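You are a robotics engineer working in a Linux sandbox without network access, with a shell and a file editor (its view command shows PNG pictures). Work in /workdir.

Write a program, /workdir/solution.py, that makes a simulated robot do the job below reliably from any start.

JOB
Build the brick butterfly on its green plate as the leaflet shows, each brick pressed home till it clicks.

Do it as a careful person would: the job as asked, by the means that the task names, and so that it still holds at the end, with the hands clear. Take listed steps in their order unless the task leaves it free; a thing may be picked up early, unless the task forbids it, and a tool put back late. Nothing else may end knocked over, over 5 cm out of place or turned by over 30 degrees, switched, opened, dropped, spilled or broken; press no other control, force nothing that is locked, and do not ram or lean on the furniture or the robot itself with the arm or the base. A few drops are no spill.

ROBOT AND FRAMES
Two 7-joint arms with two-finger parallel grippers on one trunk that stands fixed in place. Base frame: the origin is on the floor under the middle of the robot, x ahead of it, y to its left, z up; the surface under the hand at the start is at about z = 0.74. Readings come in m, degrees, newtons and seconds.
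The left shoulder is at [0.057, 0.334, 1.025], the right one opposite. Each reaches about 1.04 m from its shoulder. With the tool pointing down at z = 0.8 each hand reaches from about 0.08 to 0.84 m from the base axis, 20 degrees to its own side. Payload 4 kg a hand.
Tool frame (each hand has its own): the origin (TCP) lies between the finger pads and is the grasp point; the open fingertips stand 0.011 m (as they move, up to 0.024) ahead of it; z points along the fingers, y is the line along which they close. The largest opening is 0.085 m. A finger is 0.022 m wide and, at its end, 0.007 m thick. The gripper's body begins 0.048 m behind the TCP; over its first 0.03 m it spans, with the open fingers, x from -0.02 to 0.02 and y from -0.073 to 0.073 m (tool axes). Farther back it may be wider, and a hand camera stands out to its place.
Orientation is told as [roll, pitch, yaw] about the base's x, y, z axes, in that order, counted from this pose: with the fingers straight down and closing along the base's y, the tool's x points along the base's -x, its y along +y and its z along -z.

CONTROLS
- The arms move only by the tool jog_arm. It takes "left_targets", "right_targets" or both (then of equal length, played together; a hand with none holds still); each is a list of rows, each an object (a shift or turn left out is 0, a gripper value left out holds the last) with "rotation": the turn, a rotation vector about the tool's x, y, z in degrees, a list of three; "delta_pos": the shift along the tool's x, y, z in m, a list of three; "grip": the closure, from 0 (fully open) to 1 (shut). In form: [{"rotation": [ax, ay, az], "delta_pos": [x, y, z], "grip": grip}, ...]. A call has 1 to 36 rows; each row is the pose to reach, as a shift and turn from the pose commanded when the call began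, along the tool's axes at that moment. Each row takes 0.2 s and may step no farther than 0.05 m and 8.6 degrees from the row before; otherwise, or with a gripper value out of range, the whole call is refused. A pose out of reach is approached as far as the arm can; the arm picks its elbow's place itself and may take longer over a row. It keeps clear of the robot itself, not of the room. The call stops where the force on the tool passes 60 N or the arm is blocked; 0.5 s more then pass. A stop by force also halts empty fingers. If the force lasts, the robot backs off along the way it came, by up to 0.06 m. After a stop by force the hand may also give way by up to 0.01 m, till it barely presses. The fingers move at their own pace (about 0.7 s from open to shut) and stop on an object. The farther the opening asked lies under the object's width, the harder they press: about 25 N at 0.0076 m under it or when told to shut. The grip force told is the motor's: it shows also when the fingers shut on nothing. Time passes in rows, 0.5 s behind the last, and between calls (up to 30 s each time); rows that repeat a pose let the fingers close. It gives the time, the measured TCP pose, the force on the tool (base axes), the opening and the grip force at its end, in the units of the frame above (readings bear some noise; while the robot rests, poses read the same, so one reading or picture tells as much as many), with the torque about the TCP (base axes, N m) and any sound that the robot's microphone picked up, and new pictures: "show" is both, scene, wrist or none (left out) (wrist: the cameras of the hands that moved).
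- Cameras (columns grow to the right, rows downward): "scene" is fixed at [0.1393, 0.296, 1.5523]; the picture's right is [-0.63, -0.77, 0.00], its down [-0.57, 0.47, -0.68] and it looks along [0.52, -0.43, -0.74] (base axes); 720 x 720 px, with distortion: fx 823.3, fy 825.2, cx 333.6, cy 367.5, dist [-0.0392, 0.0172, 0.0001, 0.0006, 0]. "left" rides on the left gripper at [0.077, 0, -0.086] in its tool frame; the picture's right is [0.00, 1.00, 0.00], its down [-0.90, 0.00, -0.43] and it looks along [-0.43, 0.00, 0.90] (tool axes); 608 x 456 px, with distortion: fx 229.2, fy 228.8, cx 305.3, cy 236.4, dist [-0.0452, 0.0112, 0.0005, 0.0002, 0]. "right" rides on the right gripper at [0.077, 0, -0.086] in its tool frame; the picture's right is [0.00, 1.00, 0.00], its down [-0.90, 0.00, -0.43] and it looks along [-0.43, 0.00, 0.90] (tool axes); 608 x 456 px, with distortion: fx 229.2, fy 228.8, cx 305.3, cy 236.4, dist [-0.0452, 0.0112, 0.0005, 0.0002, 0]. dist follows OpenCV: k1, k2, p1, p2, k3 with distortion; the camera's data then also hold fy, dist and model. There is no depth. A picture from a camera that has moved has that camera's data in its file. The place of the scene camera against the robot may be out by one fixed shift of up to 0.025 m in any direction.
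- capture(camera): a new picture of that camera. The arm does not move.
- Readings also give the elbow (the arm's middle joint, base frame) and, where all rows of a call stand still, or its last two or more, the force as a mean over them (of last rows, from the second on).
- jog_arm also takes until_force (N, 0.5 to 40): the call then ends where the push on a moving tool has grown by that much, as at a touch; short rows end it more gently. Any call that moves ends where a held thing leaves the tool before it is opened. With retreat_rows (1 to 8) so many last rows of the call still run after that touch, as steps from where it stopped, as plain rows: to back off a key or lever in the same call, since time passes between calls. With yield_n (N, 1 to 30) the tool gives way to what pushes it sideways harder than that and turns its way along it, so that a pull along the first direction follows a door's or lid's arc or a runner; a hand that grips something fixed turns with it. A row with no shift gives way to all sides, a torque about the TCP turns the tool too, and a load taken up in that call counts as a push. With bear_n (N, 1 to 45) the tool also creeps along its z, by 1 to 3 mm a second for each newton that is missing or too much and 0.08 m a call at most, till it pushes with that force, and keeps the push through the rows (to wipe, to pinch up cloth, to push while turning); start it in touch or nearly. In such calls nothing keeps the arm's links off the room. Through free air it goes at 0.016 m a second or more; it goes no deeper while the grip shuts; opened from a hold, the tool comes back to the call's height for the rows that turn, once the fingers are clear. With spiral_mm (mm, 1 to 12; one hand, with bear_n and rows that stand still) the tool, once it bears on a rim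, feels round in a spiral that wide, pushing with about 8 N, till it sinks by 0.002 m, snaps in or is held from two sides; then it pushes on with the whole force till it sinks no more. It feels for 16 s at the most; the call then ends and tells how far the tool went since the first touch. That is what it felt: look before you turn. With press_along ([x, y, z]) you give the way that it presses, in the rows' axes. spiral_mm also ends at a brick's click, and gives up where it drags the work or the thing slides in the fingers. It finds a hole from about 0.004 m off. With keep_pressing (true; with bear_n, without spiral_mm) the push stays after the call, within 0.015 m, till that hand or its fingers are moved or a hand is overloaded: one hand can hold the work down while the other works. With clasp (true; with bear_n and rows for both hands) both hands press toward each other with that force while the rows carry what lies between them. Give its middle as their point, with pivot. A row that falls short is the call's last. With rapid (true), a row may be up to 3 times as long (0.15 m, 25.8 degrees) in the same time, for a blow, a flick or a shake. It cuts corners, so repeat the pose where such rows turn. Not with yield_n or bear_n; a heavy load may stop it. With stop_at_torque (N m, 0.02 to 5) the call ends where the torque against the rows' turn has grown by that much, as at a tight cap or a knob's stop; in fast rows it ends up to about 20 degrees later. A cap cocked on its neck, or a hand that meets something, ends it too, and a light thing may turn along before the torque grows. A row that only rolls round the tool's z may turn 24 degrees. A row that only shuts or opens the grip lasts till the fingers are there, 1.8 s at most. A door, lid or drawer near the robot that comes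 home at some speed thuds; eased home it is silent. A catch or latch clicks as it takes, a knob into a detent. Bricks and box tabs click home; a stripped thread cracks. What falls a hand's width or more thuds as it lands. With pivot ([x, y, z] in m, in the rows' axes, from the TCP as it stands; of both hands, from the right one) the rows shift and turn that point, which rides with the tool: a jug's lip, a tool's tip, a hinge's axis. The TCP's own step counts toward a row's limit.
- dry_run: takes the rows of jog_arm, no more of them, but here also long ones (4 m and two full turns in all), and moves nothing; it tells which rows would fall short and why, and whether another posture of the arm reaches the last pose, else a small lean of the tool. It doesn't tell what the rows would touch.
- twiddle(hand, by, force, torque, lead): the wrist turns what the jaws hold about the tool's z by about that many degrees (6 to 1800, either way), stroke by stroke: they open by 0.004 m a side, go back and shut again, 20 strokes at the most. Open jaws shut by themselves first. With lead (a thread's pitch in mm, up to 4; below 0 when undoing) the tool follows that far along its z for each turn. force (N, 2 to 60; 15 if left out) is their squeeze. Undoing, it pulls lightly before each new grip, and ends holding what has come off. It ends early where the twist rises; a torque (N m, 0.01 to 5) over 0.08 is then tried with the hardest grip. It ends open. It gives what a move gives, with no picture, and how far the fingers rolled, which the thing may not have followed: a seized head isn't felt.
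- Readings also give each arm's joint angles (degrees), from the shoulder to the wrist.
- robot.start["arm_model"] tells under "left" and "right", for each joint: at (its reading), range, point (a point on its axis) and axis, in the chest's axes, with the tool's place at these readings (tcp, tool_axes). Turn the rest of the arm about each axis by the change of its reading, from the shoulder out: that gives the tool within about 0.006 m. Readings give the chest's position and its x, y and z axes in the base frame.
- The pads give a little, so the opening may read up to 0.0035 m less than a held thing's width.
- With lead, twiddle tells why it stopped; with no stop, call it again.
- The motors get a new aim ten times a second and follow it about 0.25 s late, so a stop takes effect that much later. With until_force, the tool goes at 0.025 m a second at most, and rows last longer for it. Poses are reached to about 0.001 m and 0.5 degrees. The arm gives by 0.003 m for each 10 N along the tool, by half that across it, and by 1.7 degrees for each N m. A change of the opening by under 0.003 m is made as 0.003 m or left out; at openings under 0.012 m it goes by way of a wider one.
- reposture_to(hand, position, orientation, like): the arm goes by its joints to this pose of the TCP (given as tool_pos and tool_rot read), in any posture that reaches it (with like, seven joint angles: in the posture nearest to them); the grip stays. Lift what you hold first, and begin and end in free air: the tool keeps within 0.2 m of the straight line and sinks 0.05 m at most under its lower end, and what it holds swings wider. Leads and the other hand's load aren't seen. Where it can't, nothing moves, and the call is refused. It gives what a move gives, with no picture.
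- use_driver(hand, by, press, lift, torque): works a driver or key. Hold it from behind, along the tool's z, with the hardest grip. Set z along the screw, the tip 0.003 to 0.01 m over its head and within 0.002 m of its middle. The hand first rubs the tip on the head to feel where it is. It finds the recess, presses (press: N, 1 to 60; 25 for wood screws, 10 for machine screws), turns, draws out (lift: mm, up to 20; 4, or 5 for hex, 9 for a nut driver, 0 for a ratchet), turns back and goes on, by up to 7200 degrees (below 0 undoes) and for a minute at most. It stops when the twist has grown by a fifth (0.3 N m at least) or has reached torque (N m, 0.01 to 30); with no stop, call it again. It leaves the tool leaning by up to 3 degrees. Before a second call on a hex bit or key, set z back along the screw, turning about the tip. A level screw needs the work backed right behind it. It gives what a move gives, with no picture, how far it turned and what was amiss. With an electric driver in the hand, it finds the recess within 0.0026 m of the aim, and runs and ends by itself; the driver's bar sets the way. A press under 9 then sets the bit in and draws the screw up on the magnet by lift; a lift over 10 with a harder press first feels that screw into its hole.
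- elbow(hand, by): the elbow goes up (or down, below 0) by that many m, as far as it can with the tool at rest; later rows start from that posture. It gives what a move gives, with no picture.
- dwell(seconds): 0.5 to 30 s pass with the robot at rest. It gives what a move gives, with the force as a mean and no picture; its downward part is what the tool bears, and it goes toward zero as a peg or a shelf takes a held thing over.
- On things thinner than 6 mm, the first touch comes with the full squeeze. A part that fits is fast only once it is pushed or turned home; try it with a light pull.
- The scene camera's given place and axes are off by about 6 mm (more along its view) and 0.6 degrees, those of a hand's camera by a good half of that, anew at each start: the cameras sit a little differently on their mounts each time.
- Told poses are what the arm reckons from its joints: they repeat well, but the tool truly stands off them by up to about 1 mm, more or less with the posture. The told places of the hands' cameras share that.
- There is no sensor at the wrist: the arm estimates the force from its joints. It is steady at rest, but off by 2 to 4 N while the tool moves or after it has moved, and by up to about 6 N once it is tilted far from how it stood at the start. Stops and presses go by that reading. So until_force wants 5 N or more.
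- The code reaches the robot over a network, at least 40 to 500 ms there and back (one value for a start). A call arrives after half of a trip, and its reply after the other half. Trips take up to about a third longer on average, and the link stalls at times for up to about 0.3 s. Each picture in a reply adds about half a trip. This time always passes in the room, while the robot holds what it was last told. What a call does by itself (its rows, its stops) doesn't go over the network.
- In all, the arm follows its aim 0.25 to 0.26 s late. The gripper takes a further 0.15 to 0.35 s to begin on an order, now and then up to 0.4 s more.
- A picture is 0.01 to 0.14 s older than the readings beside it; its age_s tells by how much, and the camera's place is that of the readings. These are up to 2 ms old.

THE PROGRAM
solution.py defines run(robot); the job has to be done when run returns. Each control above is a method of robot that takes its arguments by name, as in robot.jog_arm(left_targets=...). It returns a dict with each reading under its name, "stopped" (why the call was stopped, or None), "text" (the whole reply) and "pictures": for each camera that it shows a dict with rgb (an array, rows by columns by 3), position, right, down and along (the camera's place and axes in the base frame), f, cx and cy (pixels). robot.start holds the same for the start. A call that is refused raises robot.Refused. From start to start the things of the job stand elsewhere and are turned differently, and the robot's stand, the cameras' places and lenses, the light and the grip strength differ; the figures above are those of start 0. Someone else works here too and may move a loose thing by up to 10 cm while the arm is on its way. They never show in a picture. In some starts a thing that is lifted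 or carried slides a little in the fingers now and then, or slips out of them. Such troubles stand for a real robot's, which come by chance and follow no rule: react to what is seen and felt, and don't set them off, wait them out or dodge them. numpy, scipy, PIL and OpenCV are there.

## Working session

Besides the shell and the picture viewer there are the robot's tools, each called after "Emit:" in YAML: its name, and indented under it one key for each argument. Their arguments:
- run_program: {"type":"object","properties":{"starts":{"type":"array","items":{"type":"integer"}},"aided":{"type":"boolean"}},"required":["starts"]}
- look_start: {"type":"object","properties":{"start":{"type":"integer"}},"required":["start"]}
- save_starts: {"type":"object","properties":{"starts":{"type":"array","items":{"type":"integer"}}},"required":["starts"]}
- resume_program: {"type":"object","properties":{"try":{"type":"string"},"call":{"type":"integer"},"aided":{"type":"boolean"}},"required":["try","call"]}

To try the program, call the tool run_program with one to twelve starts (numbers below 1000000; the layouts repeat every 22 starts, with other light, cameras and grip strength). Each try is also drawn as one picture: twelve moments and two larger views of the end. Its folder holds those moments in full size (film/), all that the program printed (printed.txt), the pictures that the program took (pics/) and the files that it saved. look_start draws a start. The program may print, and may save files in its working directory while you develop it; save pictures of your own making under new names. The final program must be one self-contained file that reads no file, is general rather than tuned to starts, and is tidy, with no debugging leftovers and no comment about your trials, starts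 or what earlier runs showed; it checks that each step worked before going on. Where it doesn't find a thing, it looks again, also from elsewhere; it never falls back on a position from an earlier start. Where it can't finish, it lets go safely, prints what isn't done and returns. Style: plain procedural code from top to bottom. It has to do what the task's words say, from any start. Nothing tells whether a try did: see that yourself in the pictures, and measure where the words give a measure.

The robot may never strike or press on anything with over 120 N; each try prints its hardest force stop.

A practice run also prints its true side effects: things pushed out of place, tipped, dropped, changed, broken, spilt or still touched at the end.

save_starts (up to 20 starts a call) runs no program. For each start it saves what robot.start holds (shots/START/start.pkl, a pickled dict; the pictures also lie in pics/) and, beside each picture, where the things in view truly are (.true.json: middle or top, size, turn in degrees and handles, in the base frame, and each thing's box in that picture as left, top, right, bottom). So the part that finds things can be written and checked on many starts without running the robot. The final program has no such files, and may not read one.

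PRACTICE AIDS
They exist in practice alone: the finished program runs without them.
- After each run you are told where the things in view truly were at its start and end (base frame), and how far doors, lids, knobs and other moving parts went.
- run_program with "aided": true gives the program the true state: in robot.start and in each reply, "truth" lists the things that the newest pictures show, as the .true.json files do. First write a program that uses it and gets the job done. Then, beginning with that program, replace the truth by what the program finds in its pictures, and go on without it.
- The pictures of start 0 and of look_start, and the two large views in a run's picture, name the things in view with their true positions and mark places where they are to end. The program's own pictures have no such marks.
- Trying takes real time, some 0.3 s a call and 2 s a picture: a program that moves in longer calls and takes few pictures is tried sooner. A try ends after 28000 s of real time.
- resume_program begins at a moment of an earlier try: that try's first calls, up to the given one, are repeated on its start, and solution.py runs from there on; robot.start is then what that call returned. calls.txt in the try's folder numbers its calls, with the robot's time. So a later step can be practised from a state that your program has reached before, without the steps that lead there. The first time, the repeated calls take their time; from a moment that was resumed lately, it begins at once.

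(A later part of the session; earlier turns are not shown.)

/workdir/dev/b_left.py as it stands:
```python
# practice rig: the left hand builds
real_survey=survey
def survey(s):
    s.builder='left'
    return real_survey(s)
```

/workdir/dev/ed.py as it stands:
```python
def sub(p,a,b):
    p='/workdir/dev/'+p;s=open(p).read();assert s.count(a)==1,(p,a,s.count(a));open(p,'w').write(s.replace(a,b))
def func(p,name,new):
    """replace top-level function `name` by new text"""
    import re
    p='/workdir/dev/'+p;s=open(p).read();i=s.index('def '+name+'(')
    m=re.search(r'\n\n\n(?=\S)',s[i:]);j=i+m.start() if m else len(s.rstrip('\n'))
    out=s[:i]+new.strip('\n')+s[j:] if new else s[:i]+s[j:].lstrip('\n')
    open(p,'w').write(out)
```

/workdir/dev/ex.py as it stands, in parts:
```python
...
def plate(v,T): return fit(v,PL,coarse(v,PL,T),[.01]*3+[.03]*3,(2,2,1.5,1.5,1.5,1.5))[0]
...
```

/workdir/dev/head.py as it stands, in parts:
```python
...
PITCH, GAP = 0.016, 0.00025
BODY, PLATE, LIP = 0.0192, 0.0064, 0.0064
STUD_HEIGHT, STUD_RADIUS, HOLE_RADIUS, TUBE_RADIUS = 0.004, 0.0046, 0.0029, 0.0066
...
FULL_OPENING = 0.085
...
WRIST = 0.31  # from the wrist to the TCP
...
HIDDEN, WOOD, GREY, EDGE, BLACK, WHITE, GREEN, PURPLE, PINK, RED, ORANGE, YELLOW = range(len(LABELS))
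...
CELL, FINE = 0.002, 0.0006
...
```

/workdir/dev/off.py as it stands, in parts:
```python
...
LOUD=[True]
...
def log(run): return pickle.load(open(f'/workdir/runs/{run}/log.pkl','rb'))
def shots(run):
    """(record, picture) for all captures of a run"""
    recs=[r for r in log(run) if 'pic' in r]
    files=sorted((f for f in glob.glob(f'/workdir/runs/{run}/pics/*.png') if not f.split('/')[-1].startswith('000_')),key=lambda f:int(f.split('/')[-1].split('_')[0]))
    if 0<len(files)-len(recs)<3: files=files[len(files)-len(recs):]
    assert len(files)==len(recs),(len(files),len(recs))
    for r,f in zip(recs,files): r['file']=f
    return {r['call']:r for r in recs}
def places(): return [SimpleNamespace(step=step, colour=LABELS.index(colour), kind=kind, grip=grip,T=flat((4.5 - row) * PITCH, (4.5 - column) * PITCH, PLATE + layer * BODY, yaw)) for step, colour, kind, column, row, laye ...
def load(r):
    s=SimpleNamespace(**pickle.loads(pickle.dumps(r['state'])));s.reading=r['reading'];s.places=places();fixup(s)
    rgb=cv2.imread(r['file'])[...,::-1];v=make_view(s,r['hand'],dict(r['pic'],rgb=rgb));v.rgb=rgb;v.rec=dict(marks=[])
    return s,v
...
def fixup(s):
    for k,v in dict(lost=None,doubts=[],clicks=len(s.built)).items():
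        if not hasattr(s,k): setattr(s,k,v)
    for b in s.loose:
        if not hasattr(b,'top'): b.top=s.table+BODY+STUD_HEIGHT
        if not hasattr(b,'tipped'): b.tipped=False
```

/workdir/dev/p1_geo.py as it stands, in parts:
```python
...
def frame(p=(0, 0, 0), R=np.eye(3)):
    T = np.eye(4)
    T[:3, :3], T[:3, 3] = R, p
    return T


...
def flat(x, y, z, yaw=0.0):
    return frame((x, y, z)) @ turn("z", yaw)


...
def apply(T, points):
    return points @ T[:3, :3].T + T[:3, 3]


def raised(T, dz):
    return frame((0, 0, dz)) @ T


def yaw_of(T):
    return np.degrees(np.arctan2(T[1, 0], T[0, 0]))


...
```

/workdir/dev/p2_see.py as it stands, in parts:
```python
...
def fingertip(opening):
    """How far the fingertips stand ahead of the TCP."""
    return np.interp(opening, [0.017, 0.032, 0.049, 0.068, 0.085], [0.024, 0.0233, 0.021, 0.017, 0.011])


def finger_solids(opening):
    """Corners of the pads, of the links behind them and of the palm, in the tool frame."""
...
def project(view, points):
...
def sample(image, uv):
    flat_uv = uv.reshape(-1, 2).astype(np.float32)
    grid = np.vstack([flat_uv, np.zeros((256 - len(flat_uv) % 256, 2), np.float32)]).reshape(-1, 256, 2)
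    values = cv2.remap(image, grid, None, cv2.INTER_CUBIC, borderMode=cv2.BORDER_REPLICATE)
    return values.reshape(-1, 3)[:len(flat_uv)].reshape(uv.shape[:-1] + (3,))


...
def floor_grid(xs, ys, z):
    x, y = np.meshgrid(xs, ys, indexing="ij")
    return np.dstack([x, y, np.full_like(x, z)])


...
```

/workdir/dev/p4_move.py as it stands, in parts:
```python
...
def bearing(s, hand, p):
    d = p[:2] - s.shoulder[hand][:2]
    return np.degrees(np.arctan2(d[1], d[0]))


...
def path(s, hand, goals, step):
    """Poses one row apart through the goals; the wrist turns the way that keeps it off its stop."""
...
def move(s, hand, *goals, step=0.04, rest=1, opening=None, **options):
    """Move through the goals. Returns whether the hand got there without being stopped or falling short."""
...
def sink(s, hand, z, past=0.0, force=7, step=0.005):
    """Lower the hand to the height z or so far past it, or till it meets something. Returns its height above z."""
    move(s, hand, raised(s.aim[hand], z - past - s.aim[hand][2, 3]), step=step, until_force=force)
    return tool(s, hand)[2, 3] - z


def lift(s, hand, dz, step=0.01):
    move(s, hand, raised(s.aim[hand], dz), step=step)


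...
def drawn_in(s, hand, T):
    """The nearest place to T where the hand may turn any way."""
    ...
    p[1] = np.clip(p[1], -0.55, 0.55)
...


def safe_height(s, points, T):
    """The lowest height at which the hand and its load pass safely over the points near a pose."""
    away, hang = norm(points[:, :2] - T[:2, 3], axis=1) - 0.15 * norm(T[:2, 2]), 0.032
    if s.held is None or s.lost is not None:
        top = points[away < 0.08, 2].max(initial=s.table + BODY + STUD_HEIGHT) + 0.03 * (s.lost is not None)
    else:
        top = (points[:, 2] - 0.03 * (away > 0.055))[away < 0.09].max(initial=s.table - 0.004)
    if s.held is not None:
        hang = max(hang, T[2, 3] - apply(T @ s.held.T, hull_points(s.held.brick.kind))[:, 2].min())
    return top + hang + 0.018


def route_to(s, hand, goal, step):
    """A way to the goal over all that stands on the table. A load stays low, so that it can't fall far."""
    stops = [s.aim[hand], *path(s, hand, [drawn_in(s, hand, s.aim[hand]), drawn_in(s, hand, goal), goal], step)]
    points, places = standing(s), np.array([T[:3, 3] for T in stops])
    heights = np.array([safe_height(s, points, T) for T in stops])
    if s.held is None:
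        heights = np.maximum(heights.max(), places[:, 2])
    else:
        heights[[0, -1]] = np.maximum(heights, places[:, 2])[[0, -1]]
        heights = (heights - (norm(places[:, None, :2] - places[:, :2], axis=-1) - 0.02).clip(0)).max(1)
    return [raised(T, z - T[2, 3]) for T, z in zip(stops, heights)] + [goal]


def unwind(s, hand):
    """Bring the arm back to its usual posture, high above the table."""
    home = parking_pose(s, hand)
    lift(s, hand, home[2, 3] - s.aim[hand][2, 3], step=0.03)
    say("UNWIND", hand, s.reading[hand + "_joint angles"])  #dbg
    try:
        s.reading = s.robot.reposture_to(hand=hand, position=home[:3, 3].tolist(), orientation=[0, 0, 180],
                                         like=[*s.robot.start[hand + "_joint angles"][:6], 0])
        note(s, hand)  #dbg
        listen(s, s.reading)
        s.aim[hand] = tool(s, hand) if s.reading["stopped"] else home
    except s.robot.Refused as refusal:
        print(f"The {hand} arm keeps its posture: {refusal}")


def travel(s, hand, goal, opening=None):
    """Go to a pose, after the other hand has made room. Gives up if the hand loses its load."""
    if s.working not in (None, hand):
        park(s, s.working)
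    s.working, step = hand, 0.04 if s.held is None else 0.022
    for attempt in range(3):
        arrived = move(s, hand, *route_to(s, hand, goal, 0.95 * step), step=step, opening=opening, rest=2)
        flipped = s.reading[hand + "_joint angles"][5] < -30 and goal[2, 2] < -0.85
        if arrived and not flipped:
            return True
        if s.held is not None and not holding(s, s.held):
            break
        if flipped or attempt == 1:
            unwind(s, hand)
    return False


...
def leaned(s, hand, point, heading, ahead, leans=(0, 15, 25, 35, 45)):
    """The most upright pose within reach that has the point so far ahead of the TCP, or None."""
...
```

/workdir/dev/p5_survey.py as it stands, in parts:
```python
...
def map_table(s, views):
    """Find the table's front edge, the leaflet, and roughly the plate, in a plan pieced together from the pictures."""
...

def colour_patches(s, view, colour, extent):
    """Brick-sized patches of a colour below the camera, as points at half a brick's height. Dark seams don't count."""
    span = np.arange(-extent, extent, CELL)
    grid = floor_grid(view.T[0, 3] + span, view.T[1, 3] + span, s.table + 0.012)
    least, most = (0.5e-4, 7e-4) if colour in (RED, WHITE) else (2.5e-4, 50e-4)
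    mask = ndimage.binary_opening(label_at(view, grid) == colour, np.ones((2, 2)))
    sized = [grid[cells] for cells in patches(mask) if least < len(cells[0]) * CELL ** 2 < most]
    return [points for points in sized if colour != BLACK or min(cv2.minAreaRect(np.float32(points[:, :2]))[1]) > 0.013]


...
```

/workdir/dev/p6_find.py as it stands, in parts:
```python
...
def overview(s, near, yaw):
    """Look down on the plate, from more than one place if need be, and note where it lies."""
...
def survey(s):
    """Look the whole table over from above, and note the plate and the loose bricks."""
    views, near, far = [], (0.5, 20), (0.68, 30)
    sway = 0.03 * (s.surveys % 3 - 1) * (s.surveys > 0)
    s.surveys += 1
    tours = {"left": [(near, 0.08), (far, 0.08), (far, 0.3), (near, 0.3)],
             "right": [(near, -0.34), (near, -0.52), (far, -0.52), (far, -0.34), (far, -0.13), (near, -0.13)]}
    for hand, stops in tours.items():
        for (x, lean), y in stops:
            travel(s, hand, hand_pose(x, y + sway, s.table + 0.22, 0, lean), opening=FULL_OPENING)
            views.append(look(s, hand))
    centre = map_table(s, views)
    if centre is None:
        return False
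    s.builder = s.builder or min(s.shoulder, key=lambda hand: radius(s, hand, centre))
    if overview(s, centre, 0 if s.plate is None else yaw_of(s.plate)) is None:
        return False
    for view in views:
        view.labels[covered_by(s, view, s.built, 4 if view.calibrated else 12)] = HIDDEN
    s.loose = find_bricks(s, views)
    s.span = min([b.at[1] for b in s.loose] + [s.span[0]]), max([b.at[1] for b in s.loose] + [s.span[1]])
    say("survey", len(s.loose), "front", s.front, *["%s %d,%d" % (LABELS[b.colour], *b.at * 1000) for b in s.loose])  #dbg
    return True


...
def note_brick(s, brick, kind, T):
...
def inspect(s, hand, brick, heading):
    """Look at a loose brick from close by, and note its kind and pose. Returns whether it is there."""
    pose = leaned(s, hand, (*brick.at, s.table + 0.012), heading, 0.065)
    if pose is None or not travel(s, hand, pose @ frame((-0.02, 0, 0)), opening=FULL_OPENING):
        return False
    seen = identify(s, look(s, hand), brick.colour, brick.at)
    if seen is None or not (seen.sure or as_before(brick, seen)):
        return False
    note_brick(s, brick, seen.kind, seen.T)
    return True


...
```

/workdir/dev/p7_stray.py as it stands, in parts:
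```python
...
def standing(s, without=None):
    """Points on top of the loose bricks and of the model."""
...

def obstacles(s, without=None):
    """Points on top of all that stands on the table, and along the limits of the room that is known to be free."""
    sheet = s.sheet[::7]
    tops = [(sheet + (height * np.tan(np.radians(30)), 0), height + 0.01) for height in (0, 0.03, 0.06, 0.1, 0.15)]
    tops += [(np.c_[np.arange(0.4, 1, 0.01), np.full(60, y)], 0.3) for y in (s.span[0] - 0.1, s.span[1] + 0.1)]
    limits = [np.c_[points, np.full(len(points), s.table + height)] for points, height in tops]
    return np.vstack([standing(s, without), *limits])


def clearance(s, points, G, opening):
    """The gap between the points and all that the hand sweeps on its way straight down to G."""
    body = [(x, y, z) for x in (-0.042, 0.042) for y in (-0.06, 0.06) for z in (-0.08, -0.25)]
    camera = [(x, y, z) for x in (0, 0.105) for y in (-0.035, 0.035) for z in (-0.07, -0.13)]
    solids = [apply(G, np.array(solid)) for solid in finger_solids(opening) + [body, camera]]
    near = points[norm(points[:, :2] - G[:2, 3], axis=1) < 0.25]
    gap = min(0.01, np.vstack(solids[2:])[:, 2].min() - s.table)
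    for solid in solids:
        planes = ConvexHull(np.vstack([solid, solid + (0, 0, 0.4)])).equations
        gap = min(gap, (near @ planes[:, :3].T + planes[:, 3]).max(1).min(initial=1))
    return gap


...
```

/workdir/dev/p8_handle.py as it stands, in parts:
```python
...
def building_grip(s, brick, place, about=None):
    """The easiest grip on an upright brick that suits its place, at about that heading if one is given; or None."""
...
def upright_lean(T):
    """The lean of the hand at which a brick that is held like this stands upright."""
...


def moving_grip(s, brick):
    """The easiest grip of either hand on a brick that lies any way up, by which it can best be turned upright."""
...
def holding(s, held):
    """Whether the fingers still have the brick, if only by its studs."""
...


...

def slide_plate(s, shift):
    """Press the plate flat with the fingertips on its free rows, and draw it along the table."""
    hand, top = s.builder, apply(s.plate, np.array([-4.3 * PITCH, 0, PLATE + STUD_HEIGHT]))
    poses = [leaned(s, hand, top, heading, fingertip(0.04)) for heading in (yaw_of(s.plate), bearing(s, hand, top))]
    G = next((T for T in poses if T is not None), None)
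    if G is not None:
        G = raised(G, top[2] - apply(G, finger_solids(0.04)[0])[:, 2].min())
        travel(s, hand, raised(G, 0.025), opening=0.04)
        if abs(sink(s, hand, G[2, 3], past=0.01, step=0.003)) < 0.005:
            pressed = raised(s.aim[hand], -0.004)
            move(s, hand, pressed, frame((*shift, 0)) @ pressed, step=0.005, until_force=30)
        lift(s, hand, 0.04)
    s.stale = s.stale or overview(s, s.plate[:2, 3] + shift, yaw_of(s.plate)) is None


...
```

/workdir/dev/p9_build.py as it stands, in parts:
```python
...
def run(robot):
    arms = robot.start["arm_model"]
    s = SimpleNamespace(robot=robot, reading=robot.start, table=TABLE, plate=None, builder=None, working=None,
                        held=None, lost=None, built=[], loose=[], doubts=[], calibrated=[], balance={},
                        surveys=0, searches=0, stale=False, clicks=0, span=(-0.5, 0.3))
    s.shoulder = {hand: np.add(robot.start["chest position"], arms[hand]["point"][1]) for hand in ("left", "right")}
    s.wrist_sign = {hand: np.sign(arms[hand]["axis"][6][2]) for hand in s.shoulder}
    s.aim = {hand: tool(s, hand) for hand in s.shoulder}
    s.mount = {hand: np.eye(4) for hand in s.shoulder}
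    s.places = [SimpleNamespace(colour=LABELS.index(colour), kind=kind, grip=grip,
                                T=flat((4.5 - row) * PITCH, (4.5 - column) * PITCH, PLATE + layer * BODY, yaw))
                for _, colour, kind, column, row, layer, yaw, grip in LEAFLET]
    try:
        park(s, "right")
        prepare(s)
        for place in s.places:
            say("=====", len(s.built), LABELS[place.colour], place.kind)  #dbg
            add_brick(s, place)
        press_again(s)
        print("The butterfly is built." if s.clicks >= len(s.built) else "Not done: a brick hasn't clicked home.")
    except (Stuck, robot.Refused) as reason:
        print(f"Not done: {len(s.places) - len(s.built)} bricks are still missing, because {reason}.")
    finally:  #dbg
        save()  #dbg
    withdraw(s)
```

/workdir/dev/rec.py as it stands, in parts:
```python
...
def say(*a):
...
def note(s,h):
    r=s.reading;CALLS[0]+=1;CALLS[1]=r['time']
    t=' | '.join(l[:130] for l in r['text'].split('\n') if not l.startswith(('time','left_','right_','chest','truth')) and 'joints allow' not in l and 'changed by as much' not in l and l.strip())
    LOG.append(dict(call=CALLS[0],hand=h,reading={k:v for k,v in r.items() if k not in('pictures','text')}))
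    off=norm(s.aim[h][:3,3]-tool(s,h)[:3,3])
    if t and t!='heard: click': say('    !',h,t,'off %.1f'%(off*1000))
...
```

View /workdir/v/a.png

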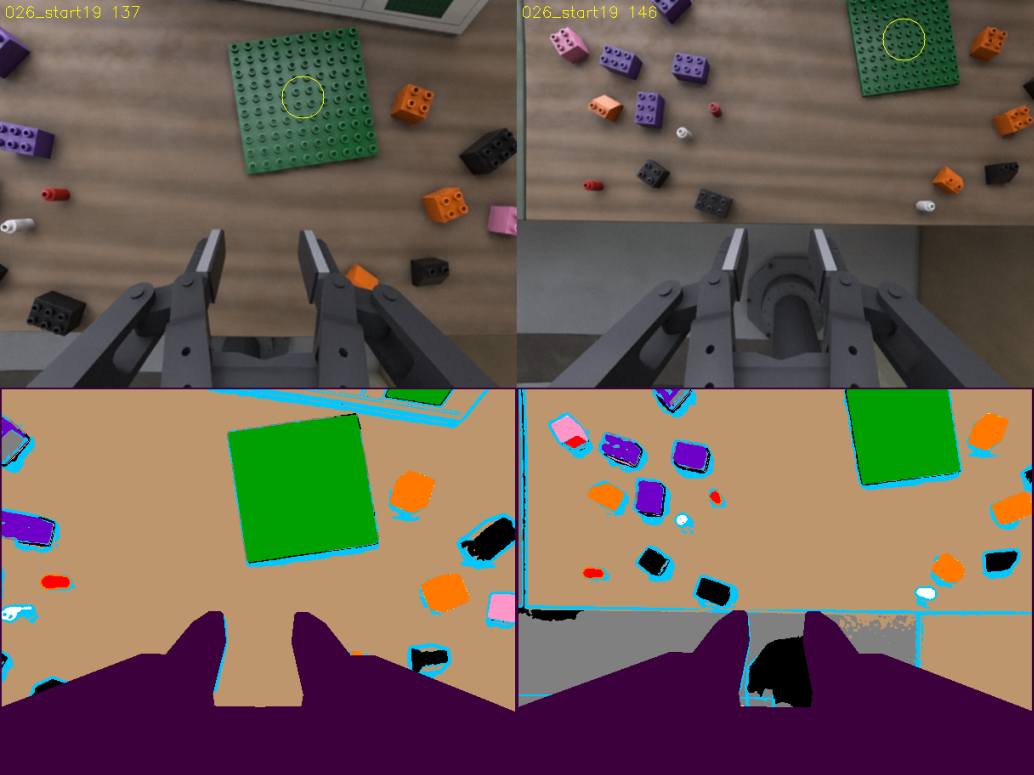

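```bash
cd /workdir/dev && cat ed.py && cp -r ../dev ../dev_bak_026 && python - <<'E'
from ed import *
sub('p5_survey.py','''def colour_patches(''','''def find_wall(s, views):
    """How far the hand may go toward the wall at the table's right end, whose foot shows as a dark seam."""
    view, ys = min(views, key=lambda view: view.T[:2, 3].sum()), np.arange(-1.0, -0.6, CELL)
    strip = sample(view.image, project(view, floor_grid(np.arange(0.55, 0.78, 0.01), ys, s.table)))
    seam = ndimage.black_tophat(np.median(np.log(strip.mean(-1).clip(0) + 8), 0), 15)
    return (ys[seam.argmax()] if seam.max() > 0.15 else ys[0]) + (0.004 if view.calibrated else 0.008)


def colour_patches(''')
sub('p6_find.py','''    centre = map_table(s, views)
''','''    centre, s.wall = map_table(s, views), find_wall(s, views)
''')
sub('p6_find.py','''say("survey", len(s.loose), "front", s.front,''','''say("survey", len(s.loose), "front %.3f wall %.3f" % (s.front, s.wall),''')
sub('p6_find.py','''    if pose is None or not travel(s, hand, pose @ frame((-0.02, 0, 0)), opening=FULL_OPENING):''','''    if pose is None or not travel(s, hand, off_the_wall(s, pose @ frame((-0.02, 0, 0))), opening=FULL_OPENING):''')
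func('p7_stray.py','obstacles','''def obstacles(s, without=None):
    """Points on top of all that stands on the table, and along the limits of the room that is known to be free."""
    sheet, ends = s.sheet[::7], (max(s.span[0] - 0.1, s.wall), s.span[1] + 0.1)
    tops = [(sheet + (height * np.tan(np.radians(30)), 0), height + 0.01) for height in (0, 0.03, 0.06, 0.1, 0.15)]
    tops += [(np.c_[np.arange(0.3, 1, 0.005), np.full(140, y)], 0.35) for y in ends]
    limits = [np.c_[points, np.full(len(points), s.table + height)] for points, height in tops]
    return np.vstack([standing(s, without), *limits])


def hand_solids(G, opening):
    """Corners of the fingers, the palm, the wrist and the camera of a hand at G."""
    wrist = [(x, y, z) for x in (-0.042, 0.042) for y in (-0.06, 0.06) for z in (-0.08, -WRIST - 0.03)]
    camera = [(x, y, z) for x in (0, 0.105) for y in (-0.035, 0.035) for z in (-0.07, -0.13)]
    return [apply(G, np.array(solid)) for solid in finger_solids(opening) + [wrist, camera]]


def off_the_wall(s, G):
    """The pose moved just so far that the open hand keeps clear of the wall."""
    return frame((0, max(0, s.wall + 0.005 - np.vstack(hand_solids(G, FULL_OPENING))[:, 1].min()), 0)) @ G
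''')
func('p7_stray.py','clearance','''def clearance(s, points, G, opening):
    """The gap between the points and all that the hand sweeps on its way straight down to G."""
    solids, near = hand_solids(G, opening), points[norm(points[:, :2] - G[:2, 3], axis=1) < 0.25 + 0.15 * norm(G[:2, 2])]
    gap = min(0.01, np.vstack(solids[2:])[:, 2].min() - s.table)
    for solid in solids:
        planes = ConvexHull(np.vstack([solid, solid + (0, 0, 0.4)])).equations
        gap = min(gap, (near @ planes[:, :3].T + planes[:, 3]).max(1).min(initial=1))
    return gap
''')
sub('p4_move.py','''    lift(s, hand, home[2, 3] - s.aim[hand][2, 3], step=0.03)
''','''    high = raised(s.aim[hand], home[2, 3] - s.aim[hand][2, 3])
    move(s, hand, high, drawn_in(s, hand, high), step=0.03)
''')
sub('p4_move.py','''Gives up if the hand loses its load."""''','''Gives up if the hand meets something or loses its load."""''')
sub('p4_move.py','''        if s.held is not None and not holding(s, s.held):
            break''','''        if "force" in (s.reading["stopped"] or "") or s.held is not None and not holding(s, s.held):
            break''')
func('p8_handle.py','slide_plate','''def slide_plate(s, shift):
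    """Press the plate flat with the fingertips on its free rows, and draw it along the table."""
    hand, top = s.builder, apply(s.plate, np.array([-4.2 * PITCH, 0, PLATE + STUD_HEIGHT]))
    poses = [leaned(s, hand, top, heading, fingertip(0.04)) for heading in (yaw_of(s.plate), bearing(s, hand, top))]
    G = next((T for T in poses if T is not None), None)
    if G is not None:
        pads = np.vstack(hand_solids(G, 0.04)[:2])
        G = frame(top - pads[pads[:, 2] < pads[:, 2].min() + 0.001].mean(0)) @ G
        if travel(s, hand, raised(G, 0.025), opening=0.04) and -0.007 < sink(s, hand, G[2, 3], 0.01, step=0.003) < 0.005:
            pressed = raised(s.aim[hand], -0.005)
            move(s, hand, pressed, frame((*shift, 0)) @ pressed, step=0.005, until_force=30)
        lift(s, hand, 0.04)
    s.stale = s.stale or overview(s, s.plate[:2, 3] + shift, yaw_of(s.plate)) is None
''')
E
grep -h "clear the way" ../runs/02[45]_start*/out.txt | sed 's/.*way //; s/\] .*/]/' | sort | uniq -c | sort -rn | head -20; grep -ho "stopped in row [0-9]* ([a-z]* hand): [a-z ]*" ../runs/02[3456]_start*/out.txt | sed 's/.*hand): //' | sort | uniq -c
```

```text
def sub(p,a,b):
    p='/workdir/dev/'+p;s=open(p).read();assert s.count(a)==1,(p,a,s.count(a));open(p,'w').write(s.replace(a,b))
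def func(p,name,new):
    """replace top-level function `name` by new text"""
    import re
    p='/workdir/dev/'+p;s=open(p).read();i=s.index('def '+name+'(')
    m=re.search(r'\n\n\n(?=\S)',s[i:]);j=i+m.start() if m else len(s.rstrip('\n'))
    out=s[:i]+new.strip('\n')+s[j:] if new else s[:i]+s[j:].lstrip('\n')
    open(p,'w').write(out)
     13 [-0.09 -0.04]
      8 [-0.05 -0.  ]
      4 [0. 0.]
      4 [-0.11 -0.  ]
      4 [-0.1  -0.06]
      4 [-0.06 -0.06]
      4 [-0.04 -0.02]
      2 [-0.1  -0.02]
      2 [-0.09  0.04]
      2 [-0.07 -0.06]
      2 [-0.04 -0.  ]
      2 [-0.03 -0.  ]
      1 [-0.12 -0.  ]
      1 [-0.07 -0.02]
      2 the force on the tool passed its limit at 
     21 the held thing left the tool
```

```bash
cd /workdir/dev && cat > w3.py <<'E'
from off import *
import time
LOUD[0]=False
sh=shots('025_start87');c=sorted(sh)[20];s,v=load(sh[c]);s.sheet=next(r['sheet'] for r in log('025_start87') if 'sheet' in r)
s.loose=[]
for gapw in (.075,.06,.045):
  s.wall=-.708+.008;s.span=(-.708+gapw,.3)
  for kind,pl in (('2x3',0),('2x3',6),('slope',8),('2x2',4),('round',15)):
    for x in (.55,.67,.8):
        o=''
        t=time.process_time()
        for yaw in range(0,180,15):
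            b=SimpleNamespace(colour=BLACK);s.loose=[b];note_brick(s,b,kind,flat(x,-.708+gapw,s.table,yaw))
            g=building_grip(s,b,s.places[pl])
            if g: o+='   B';continue
            g=moving_grip(s,b);o+='%4d'%round(upright_lean(inv(g.G))) if g else '   -'
        print(gapw,kind.ljust(5),x,o,'%.1fs'%((time.process_time()-t)/12))
E
python w3.py
```

```text
0.075 2x3   0.55    0   0  35 -15 -15   B   B   B  35 -15 -15   0 0.2s
0.075 2x3   0.67    0   0  35  35 -15   B   B   B  35  35 -15   0 0.2s
0.075 2x3   0.8   45  35  35  35  35  45  45  35  35  35  35  35 0.2s
0.075 2x3   0.55    B   B  35 -15 -15   0   0   0  35 -15 -15   B 0.2s
0.075 2x3   0.67    B   B  35  35 -15   0   0   0  35  35 -15   B 0.1s
0.075 2x3   0.8   45  35  35  35  35  45  45  35  35  35  35  35 0.1s
0.075 slope 0.55    0   0  25 -15 -15   B   B   B  35  35  35   0 0.1s
0.075 slope 0.67    0   0  35 -15 -15   B   B   B  35  35  35   0 0.1s
0.075 slope 0.8   45  35  35  35  35  35  45  35  35  35  35  35 0.1s
0.075 2x2   0.55    B   B  35 -15 -15   B   B   B  35 -15 -15   B 0.1s
0.075 2x2   0.67    B   B  35  35 -15   B   B   B  35  35 -15   B 0.1s
0.075 2x2   0.8   45  35  35  35  35  35  45  35  35  35  35  35 0.1s
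0.075 round 0.55    B   B   B   B   B   B   B   B   B   B   B   B 0.1s
0.075 round 0.67    B   B   B   B   B   B   B   B   B   B   B   B 0.1s
0.075 round 0.8   25  25  25  25  25  25  25  25  25  25  25  25 0.2s
0.06 2x3   0.55    0 -15  45  45 -15 -15   B -15  35  45 -15 -15 0.3s
0.06 2x3   0.67    0 -15  45  45 -15 -15   B -15  35  45 -15 -15 0.3s
0.06 2x3   0.8   45  35  45  45  45  45  45  35  35  45  45  45 0.2s
0.06 2x3   0.55    B -15  45  45 -15 -15   0 -15  35  45 -15 -15 0.2s
0.06 2x3   0.67    B -15  45  45 -15 -15   0 -15  35  45 -15 -15 0.2s
0.06 2x3   0.8   45  35  45  45  45  45  45  35  35  45  45  45 0.1s
0.06 slope 0.55    0 -15  35 -30 -15 -15   B -15  35  45  45 -15 0.2s
0.06 slope 0.67    0 -15  35 -15 -15 -15   B -15  35  45  45 -15 0.2s
0.06 slope 0.8   45  35  35  45  45  45  45  35  35  45  45  45 0.1s
0.06 2x2   0.55    B -15  35  45 -15 -15   B -15  35  45 -15 -15 0.2s
0.06 2x2   0.67    B -15  35  45 -15 -15   B -15  35  45 -15 -15 0.2s
0.06 2x2   0.8   45  35  35  45  45  45  45  35  35  45  45  45 0.2s
0.06 round 0.55    0   B   B   B -15   B   B   B -15   B   B   B 0.1s
0.06 round 0.67    0   B   B   B -15   B   B   B -15   B   B   B 0.1s
0.06 round 0.8   45  35  45  45  45  45  45  35  45  45  45  45 0.3s
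0.045 2x3   0.55  -15 -15  45  45  45 -15 -15 -15  45  45  45 -15 0.5s
0.045 2x3   0.67  -15 -15  45  45 -15 -15 -15 -15  45  45 -15 -15 0.3s
0.045 2x3   0.8   45  45  45  45  45  45  45  45  45  45  45  45 0.2s
0.045 2x3   0.55  -15 -15  45  45  45 -15 -15 -15  45  45  45 -15 0.3s
0.045 2x3   0.67  -15 -15  45  45 -15 -15 -15 -15  45  45 -15 -15 0.4s
0.045 2x3   0.8   45  45  45  45  45  45  45  45  45  45  45  45 0.3s
0.045 slope 0.55  -15 -15  45  45  45 -15 -15 -15  45  45  45 -15 0.4s
0.045 slope 0.67  -15 -15  45  45 -15 -15 -15 -15  45  45 -15 -15 0.3s
0.045 slope 0.8   45  45  45  45  45  45  45  45  45  45  45  45 0.2s
0.045 2x2   0.55  -15 -15  45  45  45 -15 -15 -15  45  45  45 -15 0.3s
0.045 2x2   0.67  -15 -15  45  45 -15 -15 -15 -15  45  45 -15 -15 0.3s
0.045 2x2   0.8   45  45  45  45  45  45  45  45  45  45  45  45 0.2s
0.045 round 0.55  -15 -15 -15 -15 -15 -15 -15 -15 -15 -15 -15 -15 0.4s
0.045 round 0.67  -15 -15 -15 -15 -15 -15 -15 -15 -15 -15 -15 -15 0.4s
0.045 round 0.8   45  45  45  45  45  45  45  45  45  45  45  45 0.2s
```

```bash
cd /workdir/dev && python - <<'E'
from ed import *
func('p7_stray.py','off_the_wall','')
sub('p4_move.py','''def safe_height(''','''def hand_solids(G, opening):
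    """Corners of the fingers, the palm, the wrist and the camera of a hand at G."""
    wrist = [(x, y, z) for x in (-0.042, 0.042) for y in (-0.06, 0.06) for z in (-0.08, -WRIST - 0.03)]
    camera = [(x, y, z) for x in (0, 0.105) for y in (-0.035, 0.035) for z in (-0.07, -0.13)]
    return [apply(G, np.array(solid)) for solid in finger_solids(opening) + [wrist, camera]]


def off_the_wall(s, G):
    """The pose moved just so far that the open hand keeps clear of the wall."""
    return frame((0, max(0, s.wall - np.vstack(hand_solids(G, FULL_OPENING))[:, 1].min()), 0)) @ G


def safe_height(''')
func('p7_stray.py','hand_solids','')
sub('p4_move.py','''    stops = [s.aim[hand], *path(s, hand, [drawn_in(s, hand, s.aim[hand]), drawn_in(s, hand, goal), goal], step)]
''','''    way = path(s, hand, [drawn_in(s, hand, s.aim[hand]), drawn_in(s, hand, goal), goal], step)
    stops = [s.aim[hand]] + [off_the_wall(s, T) for T in way]
''')
sub('p5_survey.py','(0.004 if view.calibrated else 0.008)','(0.005 if view.calibrated else 0.009)')
sub('p9_build.py','span=(-0.5, 0.3))','span=(-0.5, 0.3), wall=-1.0)')
sub('off.py','dict(lost=None,','dict(wall=-1,lost=None,')
sub('rec.py',"and 'joints allow' not in l","and 'stops so far' not in l and 'joints allow' not in l")
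E
grep -n "def off_the_wall\|def hand_solids" p*.py; cd .. && python dev/build.py with b_left.py && awk 'length>120 && !/#dbg/' dev/p*.py dev/head.py; grep -n "" dev/build.py | head -30
```

```text
p4_move.py:95:def hand_solids(G, opening):
p4_move.py:102:def off_the_wall(s, G):
1791 lines
    solids, near = hand_solids(G, opening), points[norm(points[:, :2] - G[:2, 3], axis=1) < 0.25 + 0.15 * norm(G[:2, 2])]
        if travel(s, hand, raised(G, 0.025), opening=0.04) and -0.007 < sink(s, hand, G[2, 3], 0.01, step=0.003) < 0.005:
    print(kind,len(Q),'stage',sorted(collections.Counter(int(p[4][-1,0]) for p in Q).items()),'h1',np.percentile([p[4][0,1] for p in Q],[0,10,50,90,100]).round(1),'hend',np.percentile([p[4][-1,1] for p in Q],[0,10,50,90,100]).round(1))
for f in sorted(set(A[:,0])): B=A[A[:,0]==f];print('F',f,len(B),B[:,2:5].mean(0).round(1),B[:,2:5].std(0).round(1),'xy',B[:,5:7].mean(0).round(2),B[:,5:7].std(0).round(2))
1:"""build.py [final] | build.py resume RUN CALL BODY.py [NOW]  (state of the last capture at or before CALL; NOW = call whose readings hold)"""
2:import glob,sys,os,pickle,base64,zlib
3:os.chdir('/workdir/dev')
4:final='final' in sys.argv
5:parts=['head.py']+([] if final else ['rec.py'])+sorted(glob.glob('p[0-9]_*.py'))
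6:src='\n\n\n'.join(open(p).read().strip('\n') for p in parts)+'\n'
7:if final: src=''.join(l for l in src.splitlines(True) if not l.rstrip().endswith('#dbg'))
8:if 'with' in sys.argv: src+='\n\n'+open(sys.argv[sys.argv.index('with')+1]).read()
9:if 'resume' in sys.argv:
10:    run,call,body=sys.argv[2],int(sys.argv[3]),open(sys.argv[4]).read()
11:    L=pickle.load(open(f'/workdir/runs/{run}/log.pkl','rb'))
12:    rec=[r for r in L if 'pic' in r and r['call']<=call][-1];now=[r for r in L if r['call']<=call][-1]
13:    sheet=next((r['sheet'] for r in L if 'sheet' in r),None)
14:    blob=base64.b64encode(zlib.compress(pickle.dumps((rec['state'],now['reading'],sheet,rec['call']==call))))
15:    src+=f'''
16:def run(robot):
17:    import base64,zlib
18:    state,reading,sheet,exact=pickle.loads(zlib.decompress(base64.b64decode({blob!r})))
19:    s=SimpleNamespace(**state);s.robot=robot;s.reading=reading;CALLS[0]={call}
20:    s.sheet=sheet if sheet is not None else np.array([[1.0,0.0]])
21:    s.places=[SimpleNamespace(step=step, colour=LABELS.index(colour), kind=kind, grip=grip,T=flat((4.5 - row) * PITCH, (4.5 - column) * PITCH, PLATE + layer * BODY, yaw)) for step, colour, kind, column, row, layer, yaw, grip in LEAFLET]
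22:    if not exact: s.aim={{h:tool(s,h) for h in s.aim}}
23:    try: body(s)
24:    except Stuck as e: print('stuck',e)
25:    finally: save()
26:'''+body
27:open('/workdir/solution.py','w').write(src);compile(src,'solution.py','exec');print(len(src.splitlines()),'lines')
```

```bash
cd /workdir/dev && python - <<'E'
from ed import *
sub('p7_stray.py','''    solids, near = hand_solids(G, opening), points[norm(points[:, :2] - G[:2, 3], axis=1) < 0.25 + 0.15 * norm(G[:2, 2])]
''','''    solids = hand_solids(G, opening)
    near = points[norm(points[:, :2] - G[:2, 3], axis=1) < 0.25 + 0.15 * norm(G[:2, 2])]
''')
sub('p8_handle.py','''        if travel(s, hand, raised(G, 0.025), opening=0.04) and -0.007 < sink(s, hand, G[2, 3], 0.01, step=0.003) < 0.005:
''','''        arrived = travel(s, hand, raised(G, 0.025), opening=0.04)
        if arrived and -0.007 < sink(s, hand, G[2, 3], past=0.01, step=0.003) < 0.005:
''')
E
cd .. && python dev/build.py with b_left.py
```

```text
1793 lines
```

Emit:
run_program:
  starts: [19,21,20,8]
  aided: true

```text
start 19: the program ran to its end; ended at 2139 s after 946 calls; force stops 0; side effects: none; picture: runs/027_start19/film.png
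truly, at the start (base frame, m): green base plate middle [0.703, -0.122, 0.745], turned -170.0 degrees; black two-by-three brick middle [0.616, 0.152, 0.752], turned 106.0 degrees; black two-by-three brick middle [0.729, -0.351, 0.752], turned 129.0 degrees; purple two-by-three brick middle [0.73, 0.11, 0.752], turned -113.0 degrees; purple two-by-three brick middle [0.636, 0.023, 0.752], turned 162.0 degrees; orange two-by-two brick middle [0.784, -0.253, 0.752], turned 161.0 degrees; orange two-by-two brick middle [0.664, -0.295, 0.752], turned 23.0 degrees; purple two-by-three brick middle [0.57, -0.034, 0.752], turned 80.0 degrees; purple two-by-three brick middle [0.845, 0.246, 0.752], turned -43.0 degrees; orange two-by-two sloped brick middle [0.568, -0.195, 0.752], turned -35.0 degrees; orange two-by-two sloped brick middle [0.831, 0.009, 0.752], turned -26.0 degrees; pink two-by-two brick middle [0.645, -0.38, 0.752], turned -100.0 degrees; pink two-by-two brick middle [0.775, 0.407, 0.752], turned 30.0 degrees; black two-by-two sloped brick middle [0.559, -0.511, 0.752], turned 6.0 degrees; yellow two-by-two brick middle [0.594, -0.614, 0.752], turned -170.0 degrees; black two-by-two brick middle [0.572, 0.268, 0.752], turned 55.0 degrees
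truly, at the end (base frame, m): green base plate middle [0.603, 0.037, 0.745], turned -171.0 degrees; black two-by-three brick middle [0.627, 0.04, 0.758], turned -171.0 degrees; black two-by-three brick middle [0.579, 0.033, 0.758], turned -171.0 degrees; purple two-by-three brick middle [0.642, 0.099, 0.758], turned -81.0 degrees; purple two-by-three brick middle [0.613, 0.079, 0.758], turned 99.0 degrees; orange two-by-two brick middle [0.566, 0.063, 0.758], turned 9.0 degrees; purple two-by-three brick middle [0.625, -0.001, 0.758], turned -81.0 degrees; purple two-by-three brick middle [0.659, -0.011, 0.758], turned -81.0 degrees; orange two-by-two sloped brick middle [0.566, 0.063, 0.777], turned 99.0 degrees; orange two-by-two sloped brick middle [0.576, 0.0, 0.777], turned -81.0 degrees; pink two-by-two brick middle [0.642, -0.006, 0.777], turned 9.0 degrees; pink two-by-two brick middle [0.627, 0.089, 0.777], turned 9.0 degrees; black two-by-two sloped brick middle [0.635, 0.041, 0.797], turned -171.0 degrees; yellow two-by-two brick middle [0.603, 0.037, 0.777], turned -81.0 degrees; black two-by-two brick middle [0.635, 0.041, 0.777], turned 99.0 degrees; white round brick middle [0.634, 0.098, 0.797], turned -136.0 degrees
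The butterfly is built.

start 21: the program ran to its end; ended at 1620 s after 802 calls; force stops 0; side effects: none; picture: runs/027_start21/film.png
truly, at the start (base frame, m): green base plate middle [0.678, -0.14, 0.745], turned 57.0 degrees; black two-by-three brick middle [0.564, 0.289, 0.752], turned 134.0 degrees; black two-by-three brick middle [0.655, 0.096, 0.752], turned 39.0 degrees; purple two-by-three brick middle [0.734, 0.301, 0.752], turned 61.0 degrees; purple two-by-three brick middle [0.576, 0.095, 0.752], turned 33.0 degrees; orange two-by-two brick middle [0.868, -0.218, 0.752], turned 101.0 degrees; orange two-by-two brick middle [0.736, -0.399, 0.752], turned 97.0 degrees; purple two-by-three brick middle [0.82, -0.434, 0.752], turned -88.0 degrees; purple two-by-three brick middle [0.717, 0.182, 0.752], turned -85.0 degrees; orange two-by-two sloped brick middle [0.638, -0.391, 0.752], turned 138.0 degrees; orange two-by-two sloped brick middle [0.836, 0.083, 0.752], turned -19.0 degrees; pink two-by-two brick middle [0.674, -0.63, 0.752], turned 113.0 degrees; pink two-by-two brick middle [0.601, 0.219, 0.752], turned 38.0 degrees; black two-by-two sloped brick middle [0.538, -0.396, 0.752], turned 65.0 degrees; yellow two-by-two brick middle [0.75, 0.058, 0.752], turned 136.0 degrees; black two-by-two brick middle [0.527, -0.142, 0.752], turned 176.0 degrees
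truly, at the end (base frame, m): green base plate middle [0.621, 0.034, 0.745], turned 57.0 degrees; black two-by-three brick middle [0.641, 0.021, 0.758], turned 147.0 degrees; black two-by-three brick middle [0.601, 0.047, 0.758], turned -33.0 degrees; purple two-by-three brick middle [0.613, -0.008, 0.758], turned 57.0 degrees; purple two-by-three brick middle [0.656, 0.059, 0.758], turned 57.0 degrees; orange two-by-two brick middle [0.577, 0.025, 0.758], turned -123.0 degrees; purple two-by-three brick middle [0.631, -0.039, 0.758], turned -123.0 degrees; purple two-by-three brick middle [0.692, 0.056, 0.758], turned -123.0 degrees; orange two-by-two sloped brick middle [0.577, 0.025, 0.777], turned -123.0 degrees; orange two-by-two sloped brick middle [0.611, 0.079, 0.777], turned 57.0 degrees; pink two-by-two brick middle [0.622, -0.023, 0.777], turned 57.0 degrees; pink two-by-two brick middle [0.674, 0.058, 0.777], turned 58.0 degrees; black two-by-two sloped brick middle [0.594, 0.052, 0.777], turned 147.0 degrees; yellow two-by-two brick middle [0.621, 0.034, 0.777], turned 147.0 degrees; black two-by-two brick middle [0.648, 0.017, 0.777], turned 147.0 degrees; white round brick middle [0.685, 0.06, 0.797], turned 91.0 degrees
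The butterfly is built.

start 20: the program ran to its end; ended at 228 s after 101 calls; force stops 0; side effects: none; picture: runs/027_start20/film.png
truly, at the start (base frame, m): green base plate middle [0.782, -0.27, 0.745], turned -176.0 degrees; black two-by-three brick middle [0.807, -0.082, 0.752], turned -168.0 degrees; black two-by-three brick middle [0.758, -0.482, 0.752], turned -14.0 degrees; purple two-by-three brick middle [0.688, 0.108, 0.752], turned -14.0 degrees; purple two-by-three brick middle [0.742, 0.239, 0.752], turned -8.0 degrees; orange two-by-two brick middle [0.676, -0.77, 0.752], turned 58.0 degrees; orange two-by-two brick middle [0.633, -0.277, 0.752], turned 99.0 degrees; purple two-by-three brick middle [0.764, -0.572, 0.752], turned -54.0 degrees; purple two-by-three brick middle [0.635, -0.175, 0.752], turned -173.0 degrees; orange two-by-two sloped brick middle [0.559, -0.273, 0.752], turned 42.0 degrees; orange two-by-two sloped brick middle [0.7, -0.022, 0.752], turned -87.0 degrees; pink two-by-two brick middle [0.656, -0.535, 0.752], turned 62.0 degrees; pink two-by-two brick middle [0.591, -0.07, 0.752], turned -18.0 degrees; black two-by-two sloped brick middle [0.653, -0.436, 0.752], turned -115.0 degrees; yellow two-by-two brick middle [0.644, -0.685, 0.752], turned -141.0 degrees; black two-by-two brick middle [0.701, -0.079, 0.752], turned 21.0 degrees
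truly, at the end (base frame, m): green base plate middle [0.782, -0.27, 0.745], turned -176.0 degrees; black two-by-three brick middle [0.807, -0.082, 0.752], turned -168.0 degrees; black two-by-three brick middle [0.758, -0.482, 0.752], turned -14.0 degrees; purple two-by-three brick middle [0.688, 0.108, 0.752], turned -14.0 degrees; purple two-by-three brick middle [0.742, 0.239, 0.752], turned -8.0 degrees; orange two-by-two brick middle [0.676, -0.77, 0.752], turned 58.0 degrees; orange two-by-two brick middle [0.633, -0.277, 0.752], turned 99.0 degrees; purple two-by-three brick middle [0.764, -0.572, 0.752], turned -54.0 degrees; purple two-by-three brick middle [0.635, -0.175, 0.752], turned -173.0 degrees; orange two-by-two sloped brick middle [0.559, -0.273, 0.752], turned 42.0 degrees; orange two-by-two sloped brick middle [0.7, -0.022, 0.752], turned -87.0 degrees; pink two-by-two brick middle [0.656, -0.535, 0.752], turned 62.0 degrees; pink two-by-two brick middle [0.591, -0.07, 0.752], turned -18.0 degrees; black two-by-two sloped brick middle [0.653, -0.436, 0.752], turned -115.0 degrees; yellow two-by-two brick middle [0.644, -0.685, 0.752], turned -141.0 degrees; black two-by-two brick middle [0.701, -0.079, 0.752], turned 21.0 degrees
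Not done: 20 bricks are still missing, because the table and the plate couldn't be measured.

start 8: the program ran to its end; ended at 242 s after 97 calls; force stops 0; side effects: none; picture: runs/027_start8/film.png
truly, at the start (base frame, m): green base plate middle [0.743, -0.171, 0.745], turned 8.0 degrees; black two-by-three brick middle [0.641, 0.07, 0.752], turned -1.0 degrees; black two-by-three brick middle [0.73, -0.413, 0.752], turned -17.0 degrees; purple two-by-three brick middle [0.578, -0.079, 0.752], turned -56.0 degrees; purple two-by-three brick middle [0.746, 0.166, 0.752], turned -92.0 degrees; orange two-by-two brick middle [0.571, -0.313, 0.752], turned 2.0 degrees; orange two-by-two brick middle [0.669, -0.474, 0.752], turned 143.0 degrees; purple two-by-three brick middle [0.577, -0.383, 0.752], turned -94.0 degrees; purple two-by-three brick middle [0.543, 0.188, 0.752], turned 38.0 degrees; orange two-by-two sloped brick middle [0.687, -0.61, 0.752], turned -70.0 degrees; orange two-by-two sloped brick middle [0.537, 0.063, 0.752], turned -99.0 degrees; pink two-by-two brick middle [0.566, -0.468, 0.752], turned -124.0 degrees; pink two-by-two brick middle [0.739, -0.044, 0.752], turned 2.0 degrees; black two-by-two sloped brick middle [0.591, -0.53, 0.752], turned 30.0 degrees; yellow two-by-two brick middle [0.553, -0.223, 0.752], turned -128.0 degrees; black two-by-two brick middle [0.879, 0.019, 0.752], turned 174.0 degrees
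truly, at the end (base frame, m): green base plate middle [0.743, -0.171, 0.745], turned 8.0 degrees; black two-by-three brick middle [0.641, 0.07, 0.752], turned -1.0 degrees; black two-by-three brick middle [0.73, -0.413, 0.752], turned -17.0 degrees; purple two-by-three brick middle [0.578, -0.079, 0.752], turned -56.0 degrees; purple two-by-three brick middle [0.746, 0.166, 0.752], turned -92.0 degrees; orange two-by-two brick middle [0.571, -0.313, 0.752], turned 2.0 degrees; orange two-by-two brick middle [0.669, -0.474, 0.752], turned 143.0 degrees; purple two-by-three brick middle [0.577, -0.383, 0.752], turned -94.0 degrees; purple two-by-three brick middle [0.543, 0.188, 0.752], turned 38.0 degrees; orange two-by-two sloped brick middle [0.687, -0.61, 0.752], turned -70.0 degrees; orange two-by-two sloped brick middle [0.537, 0.063, 0.752], turned -99.0 degrees; pink two-by-two brick middle [0.566, -0.468, 0.752], turned -124.0 degrees; pink two-by-two brick middle [0.739, -0.044, 0.752], turned 2.0 degrees; black two-by-two sloped brick middle [0.591, -0.53, 0.752], turned 30.0 degrees; yellow two-by-two brick middle [0.553, -0.223, 0.752], turned -128.0 degrees; black two-by-two brick middle [0.879, 0.019, 0.752], turned 174.0 degrees
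Not done: 20 bricks are still missing, because the table and the plate couldn't be measured.
```

```bash
cd /workdir/dev && for n in 8 20; do cut -c1-150 ../runs/027_start$n/out.txt | head -14; echo; done; grep -h "^\[[0-9]* t[0-9]*\]   plate" -m1 ../runs/02[45]_start*/out.txt | sed 's/.*plate \[ *//' | awk '{x=$1/1000;y=$2/1000; r=sqrt((x-.057)^2+((y<0?-y:y)-.334)^2); printf "%.2f,%.2f:%.2f  ",x,y,r}'; echo; grep -h calibration ../runs/02[4567]_start*/out.txt | awk '{print $NF}' | sort -n | awk '{a[NR]=$1} END{print NR,a[int(NR/2)],a[int(NR*.9)],a[NR-6],a[NR-3],a[NR]}'
```

```text
[27 t61]   plate [ 742.13 -171.61  732.97    0.2     0.07    8.2 ] share 0.86 wrong 0
[27 t61] survey 20 front 0.500 wall -0.695 red 557,-132 orange 534,61 orange 573,-311 purple 578,-381 orange 671,-472 pink 568,-466 purple 579,-76 pur
[29 t72] touch -0.00040000000000006697
[32 t78]   plate [ 740.7  -174.57  734.04   -0.      0.28    8.07] share 0.77 wrong 0
[34 t84]   plate [ 710.78 -153.99  745.05    0.24    0.15   52.98] share 0.21 wrong 20
[34 t84]   plate [ 713.28 -148.18  744.86    0.06    0.23  143.15] share 0.17 wrong 22
[58 t137]   plate [ 741.97 -171.47  732.73    0.33    0.11    8.26] share 0.86 wrong 0
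[58 t137] survey 20 front 0.500 wall -0.697 red 558,-133 orange 535,63 orange 573,-311 purple 578,-381 orange 671,-472 pink 568,-465 purple 579,-76 pu
[60 t147] touch 0.000200000000000089
[63 t153]   plate [ 740.83 -174.38  733.75    0.      0.21    8.11] share 0.78 wrong 0
[65 t159]   plate [ 720.82 -149.22  727.84    1.41   -0.5    53.28] share 0.22 wrong 18
[65 t159]   plate [ 714.12 -148.79  745.08    0.46    0.2   142.99] share 0.23 wrong 19
[89 t212]   plate [ 741.95 -171.86  732.91    0.22    0.11    8.24] share 0.86 wrong 0
[89 t212] survey 20 front 0.498 wall -0.695 orange 573,-312 pink 568,-466 red 557,-132 orange 670,-473 purple 580,-77 orange 535,64 pink 740,-42 purpl

[27 t57]   plate [ 782.89 -265.05  727.96   -1.81    0.56    2.73] share 0.37 wrong 0
[29 t61]   plate [ 780.01 -269.61  731.68   -0.01   -0.1     3.14] share 0.75 wrong 0
[29 t61] survey 20 front 0.500 wall -0.847 purple 687,109 pink 657,-536 orange 554,-280 red 558,139 purple 740,241 red 633,-131 pink 592,-71 purple 76
[31 t71] touch 0.00019999999999997797
[34 t77]   plate [ 759.79 -274.05  734.15   -0.16   -0.35    3.19] share 0.88 wrong 0
[60 t129]   plate [ 779.8  -269.52  732.51   -0.05   -0.01    3.14] share 0.90 wrong 0
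[60 t129] survey 20 front 0.500 wall -0.847 purple 687,110 pink 657,-536 red 558,139 orange 558,-277 red 633,-131 purple 740,242 pink 591,-71 purple 6
[62 t138] touch 0.0
[65 t144]   plate [ 771.32 -267.04  734.33   -0.24    0.13    2.64] share 0.46 wrong 0
[91 t197]   plate [ 783.68 -266.05  726.43   -2.13    0.96    2.52] share 0.36 wrong 0
[93 t200]   plate [ 779.67 -269.99  731.6     0.02   -0.09    3.13] share 0.75 wrong 0
[93 t200] survey 19 front 0.500 wall -0.847 purple 686,111 red 557,139 pink 592,-72 pink 658,-536 orange 635,-279 red 633,-130 purple 738,242 purple 7
[95 t210] touch -9.999999999998899e-05
[98 t216]   plate [ 759.93 -273.91  733.88   -0.16   -0.38    3.21] share 0.88 wrong 0

0.75,-0.19:0.70  0.70,-0.21:0.66  0.72,-0.20:0.68  0.73,-0.14:0.70  0.70,-0.26:0.65  0.72,-0.19:0.68  0.79,-0.21:0.74  0.70,-0.27:0.65  0.79,-0.26:0.74  0.75,-0.20:0.71  0.70,-0.21:0.66  0.71,-0.20:0.67  0.71,-0.19:0.67  0.70,-0.22:0.66  0.75,-0.30:0.69  0.76,-0.18:0.72  0.76,-0.18:0.72  0.74,-0.17:0.70  0.74,-0.09:0.72  0.70,-0.34:0.64  0.65,-0.21:0.61  0.70,-0.12:0.68  0.78,-0.27:0.73  0.68,-0.14:0.65  
58 0.3934131356384385 0.8889162575106779 0.8889162575106779 0.9468751009302773 1.4238864584178732
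```

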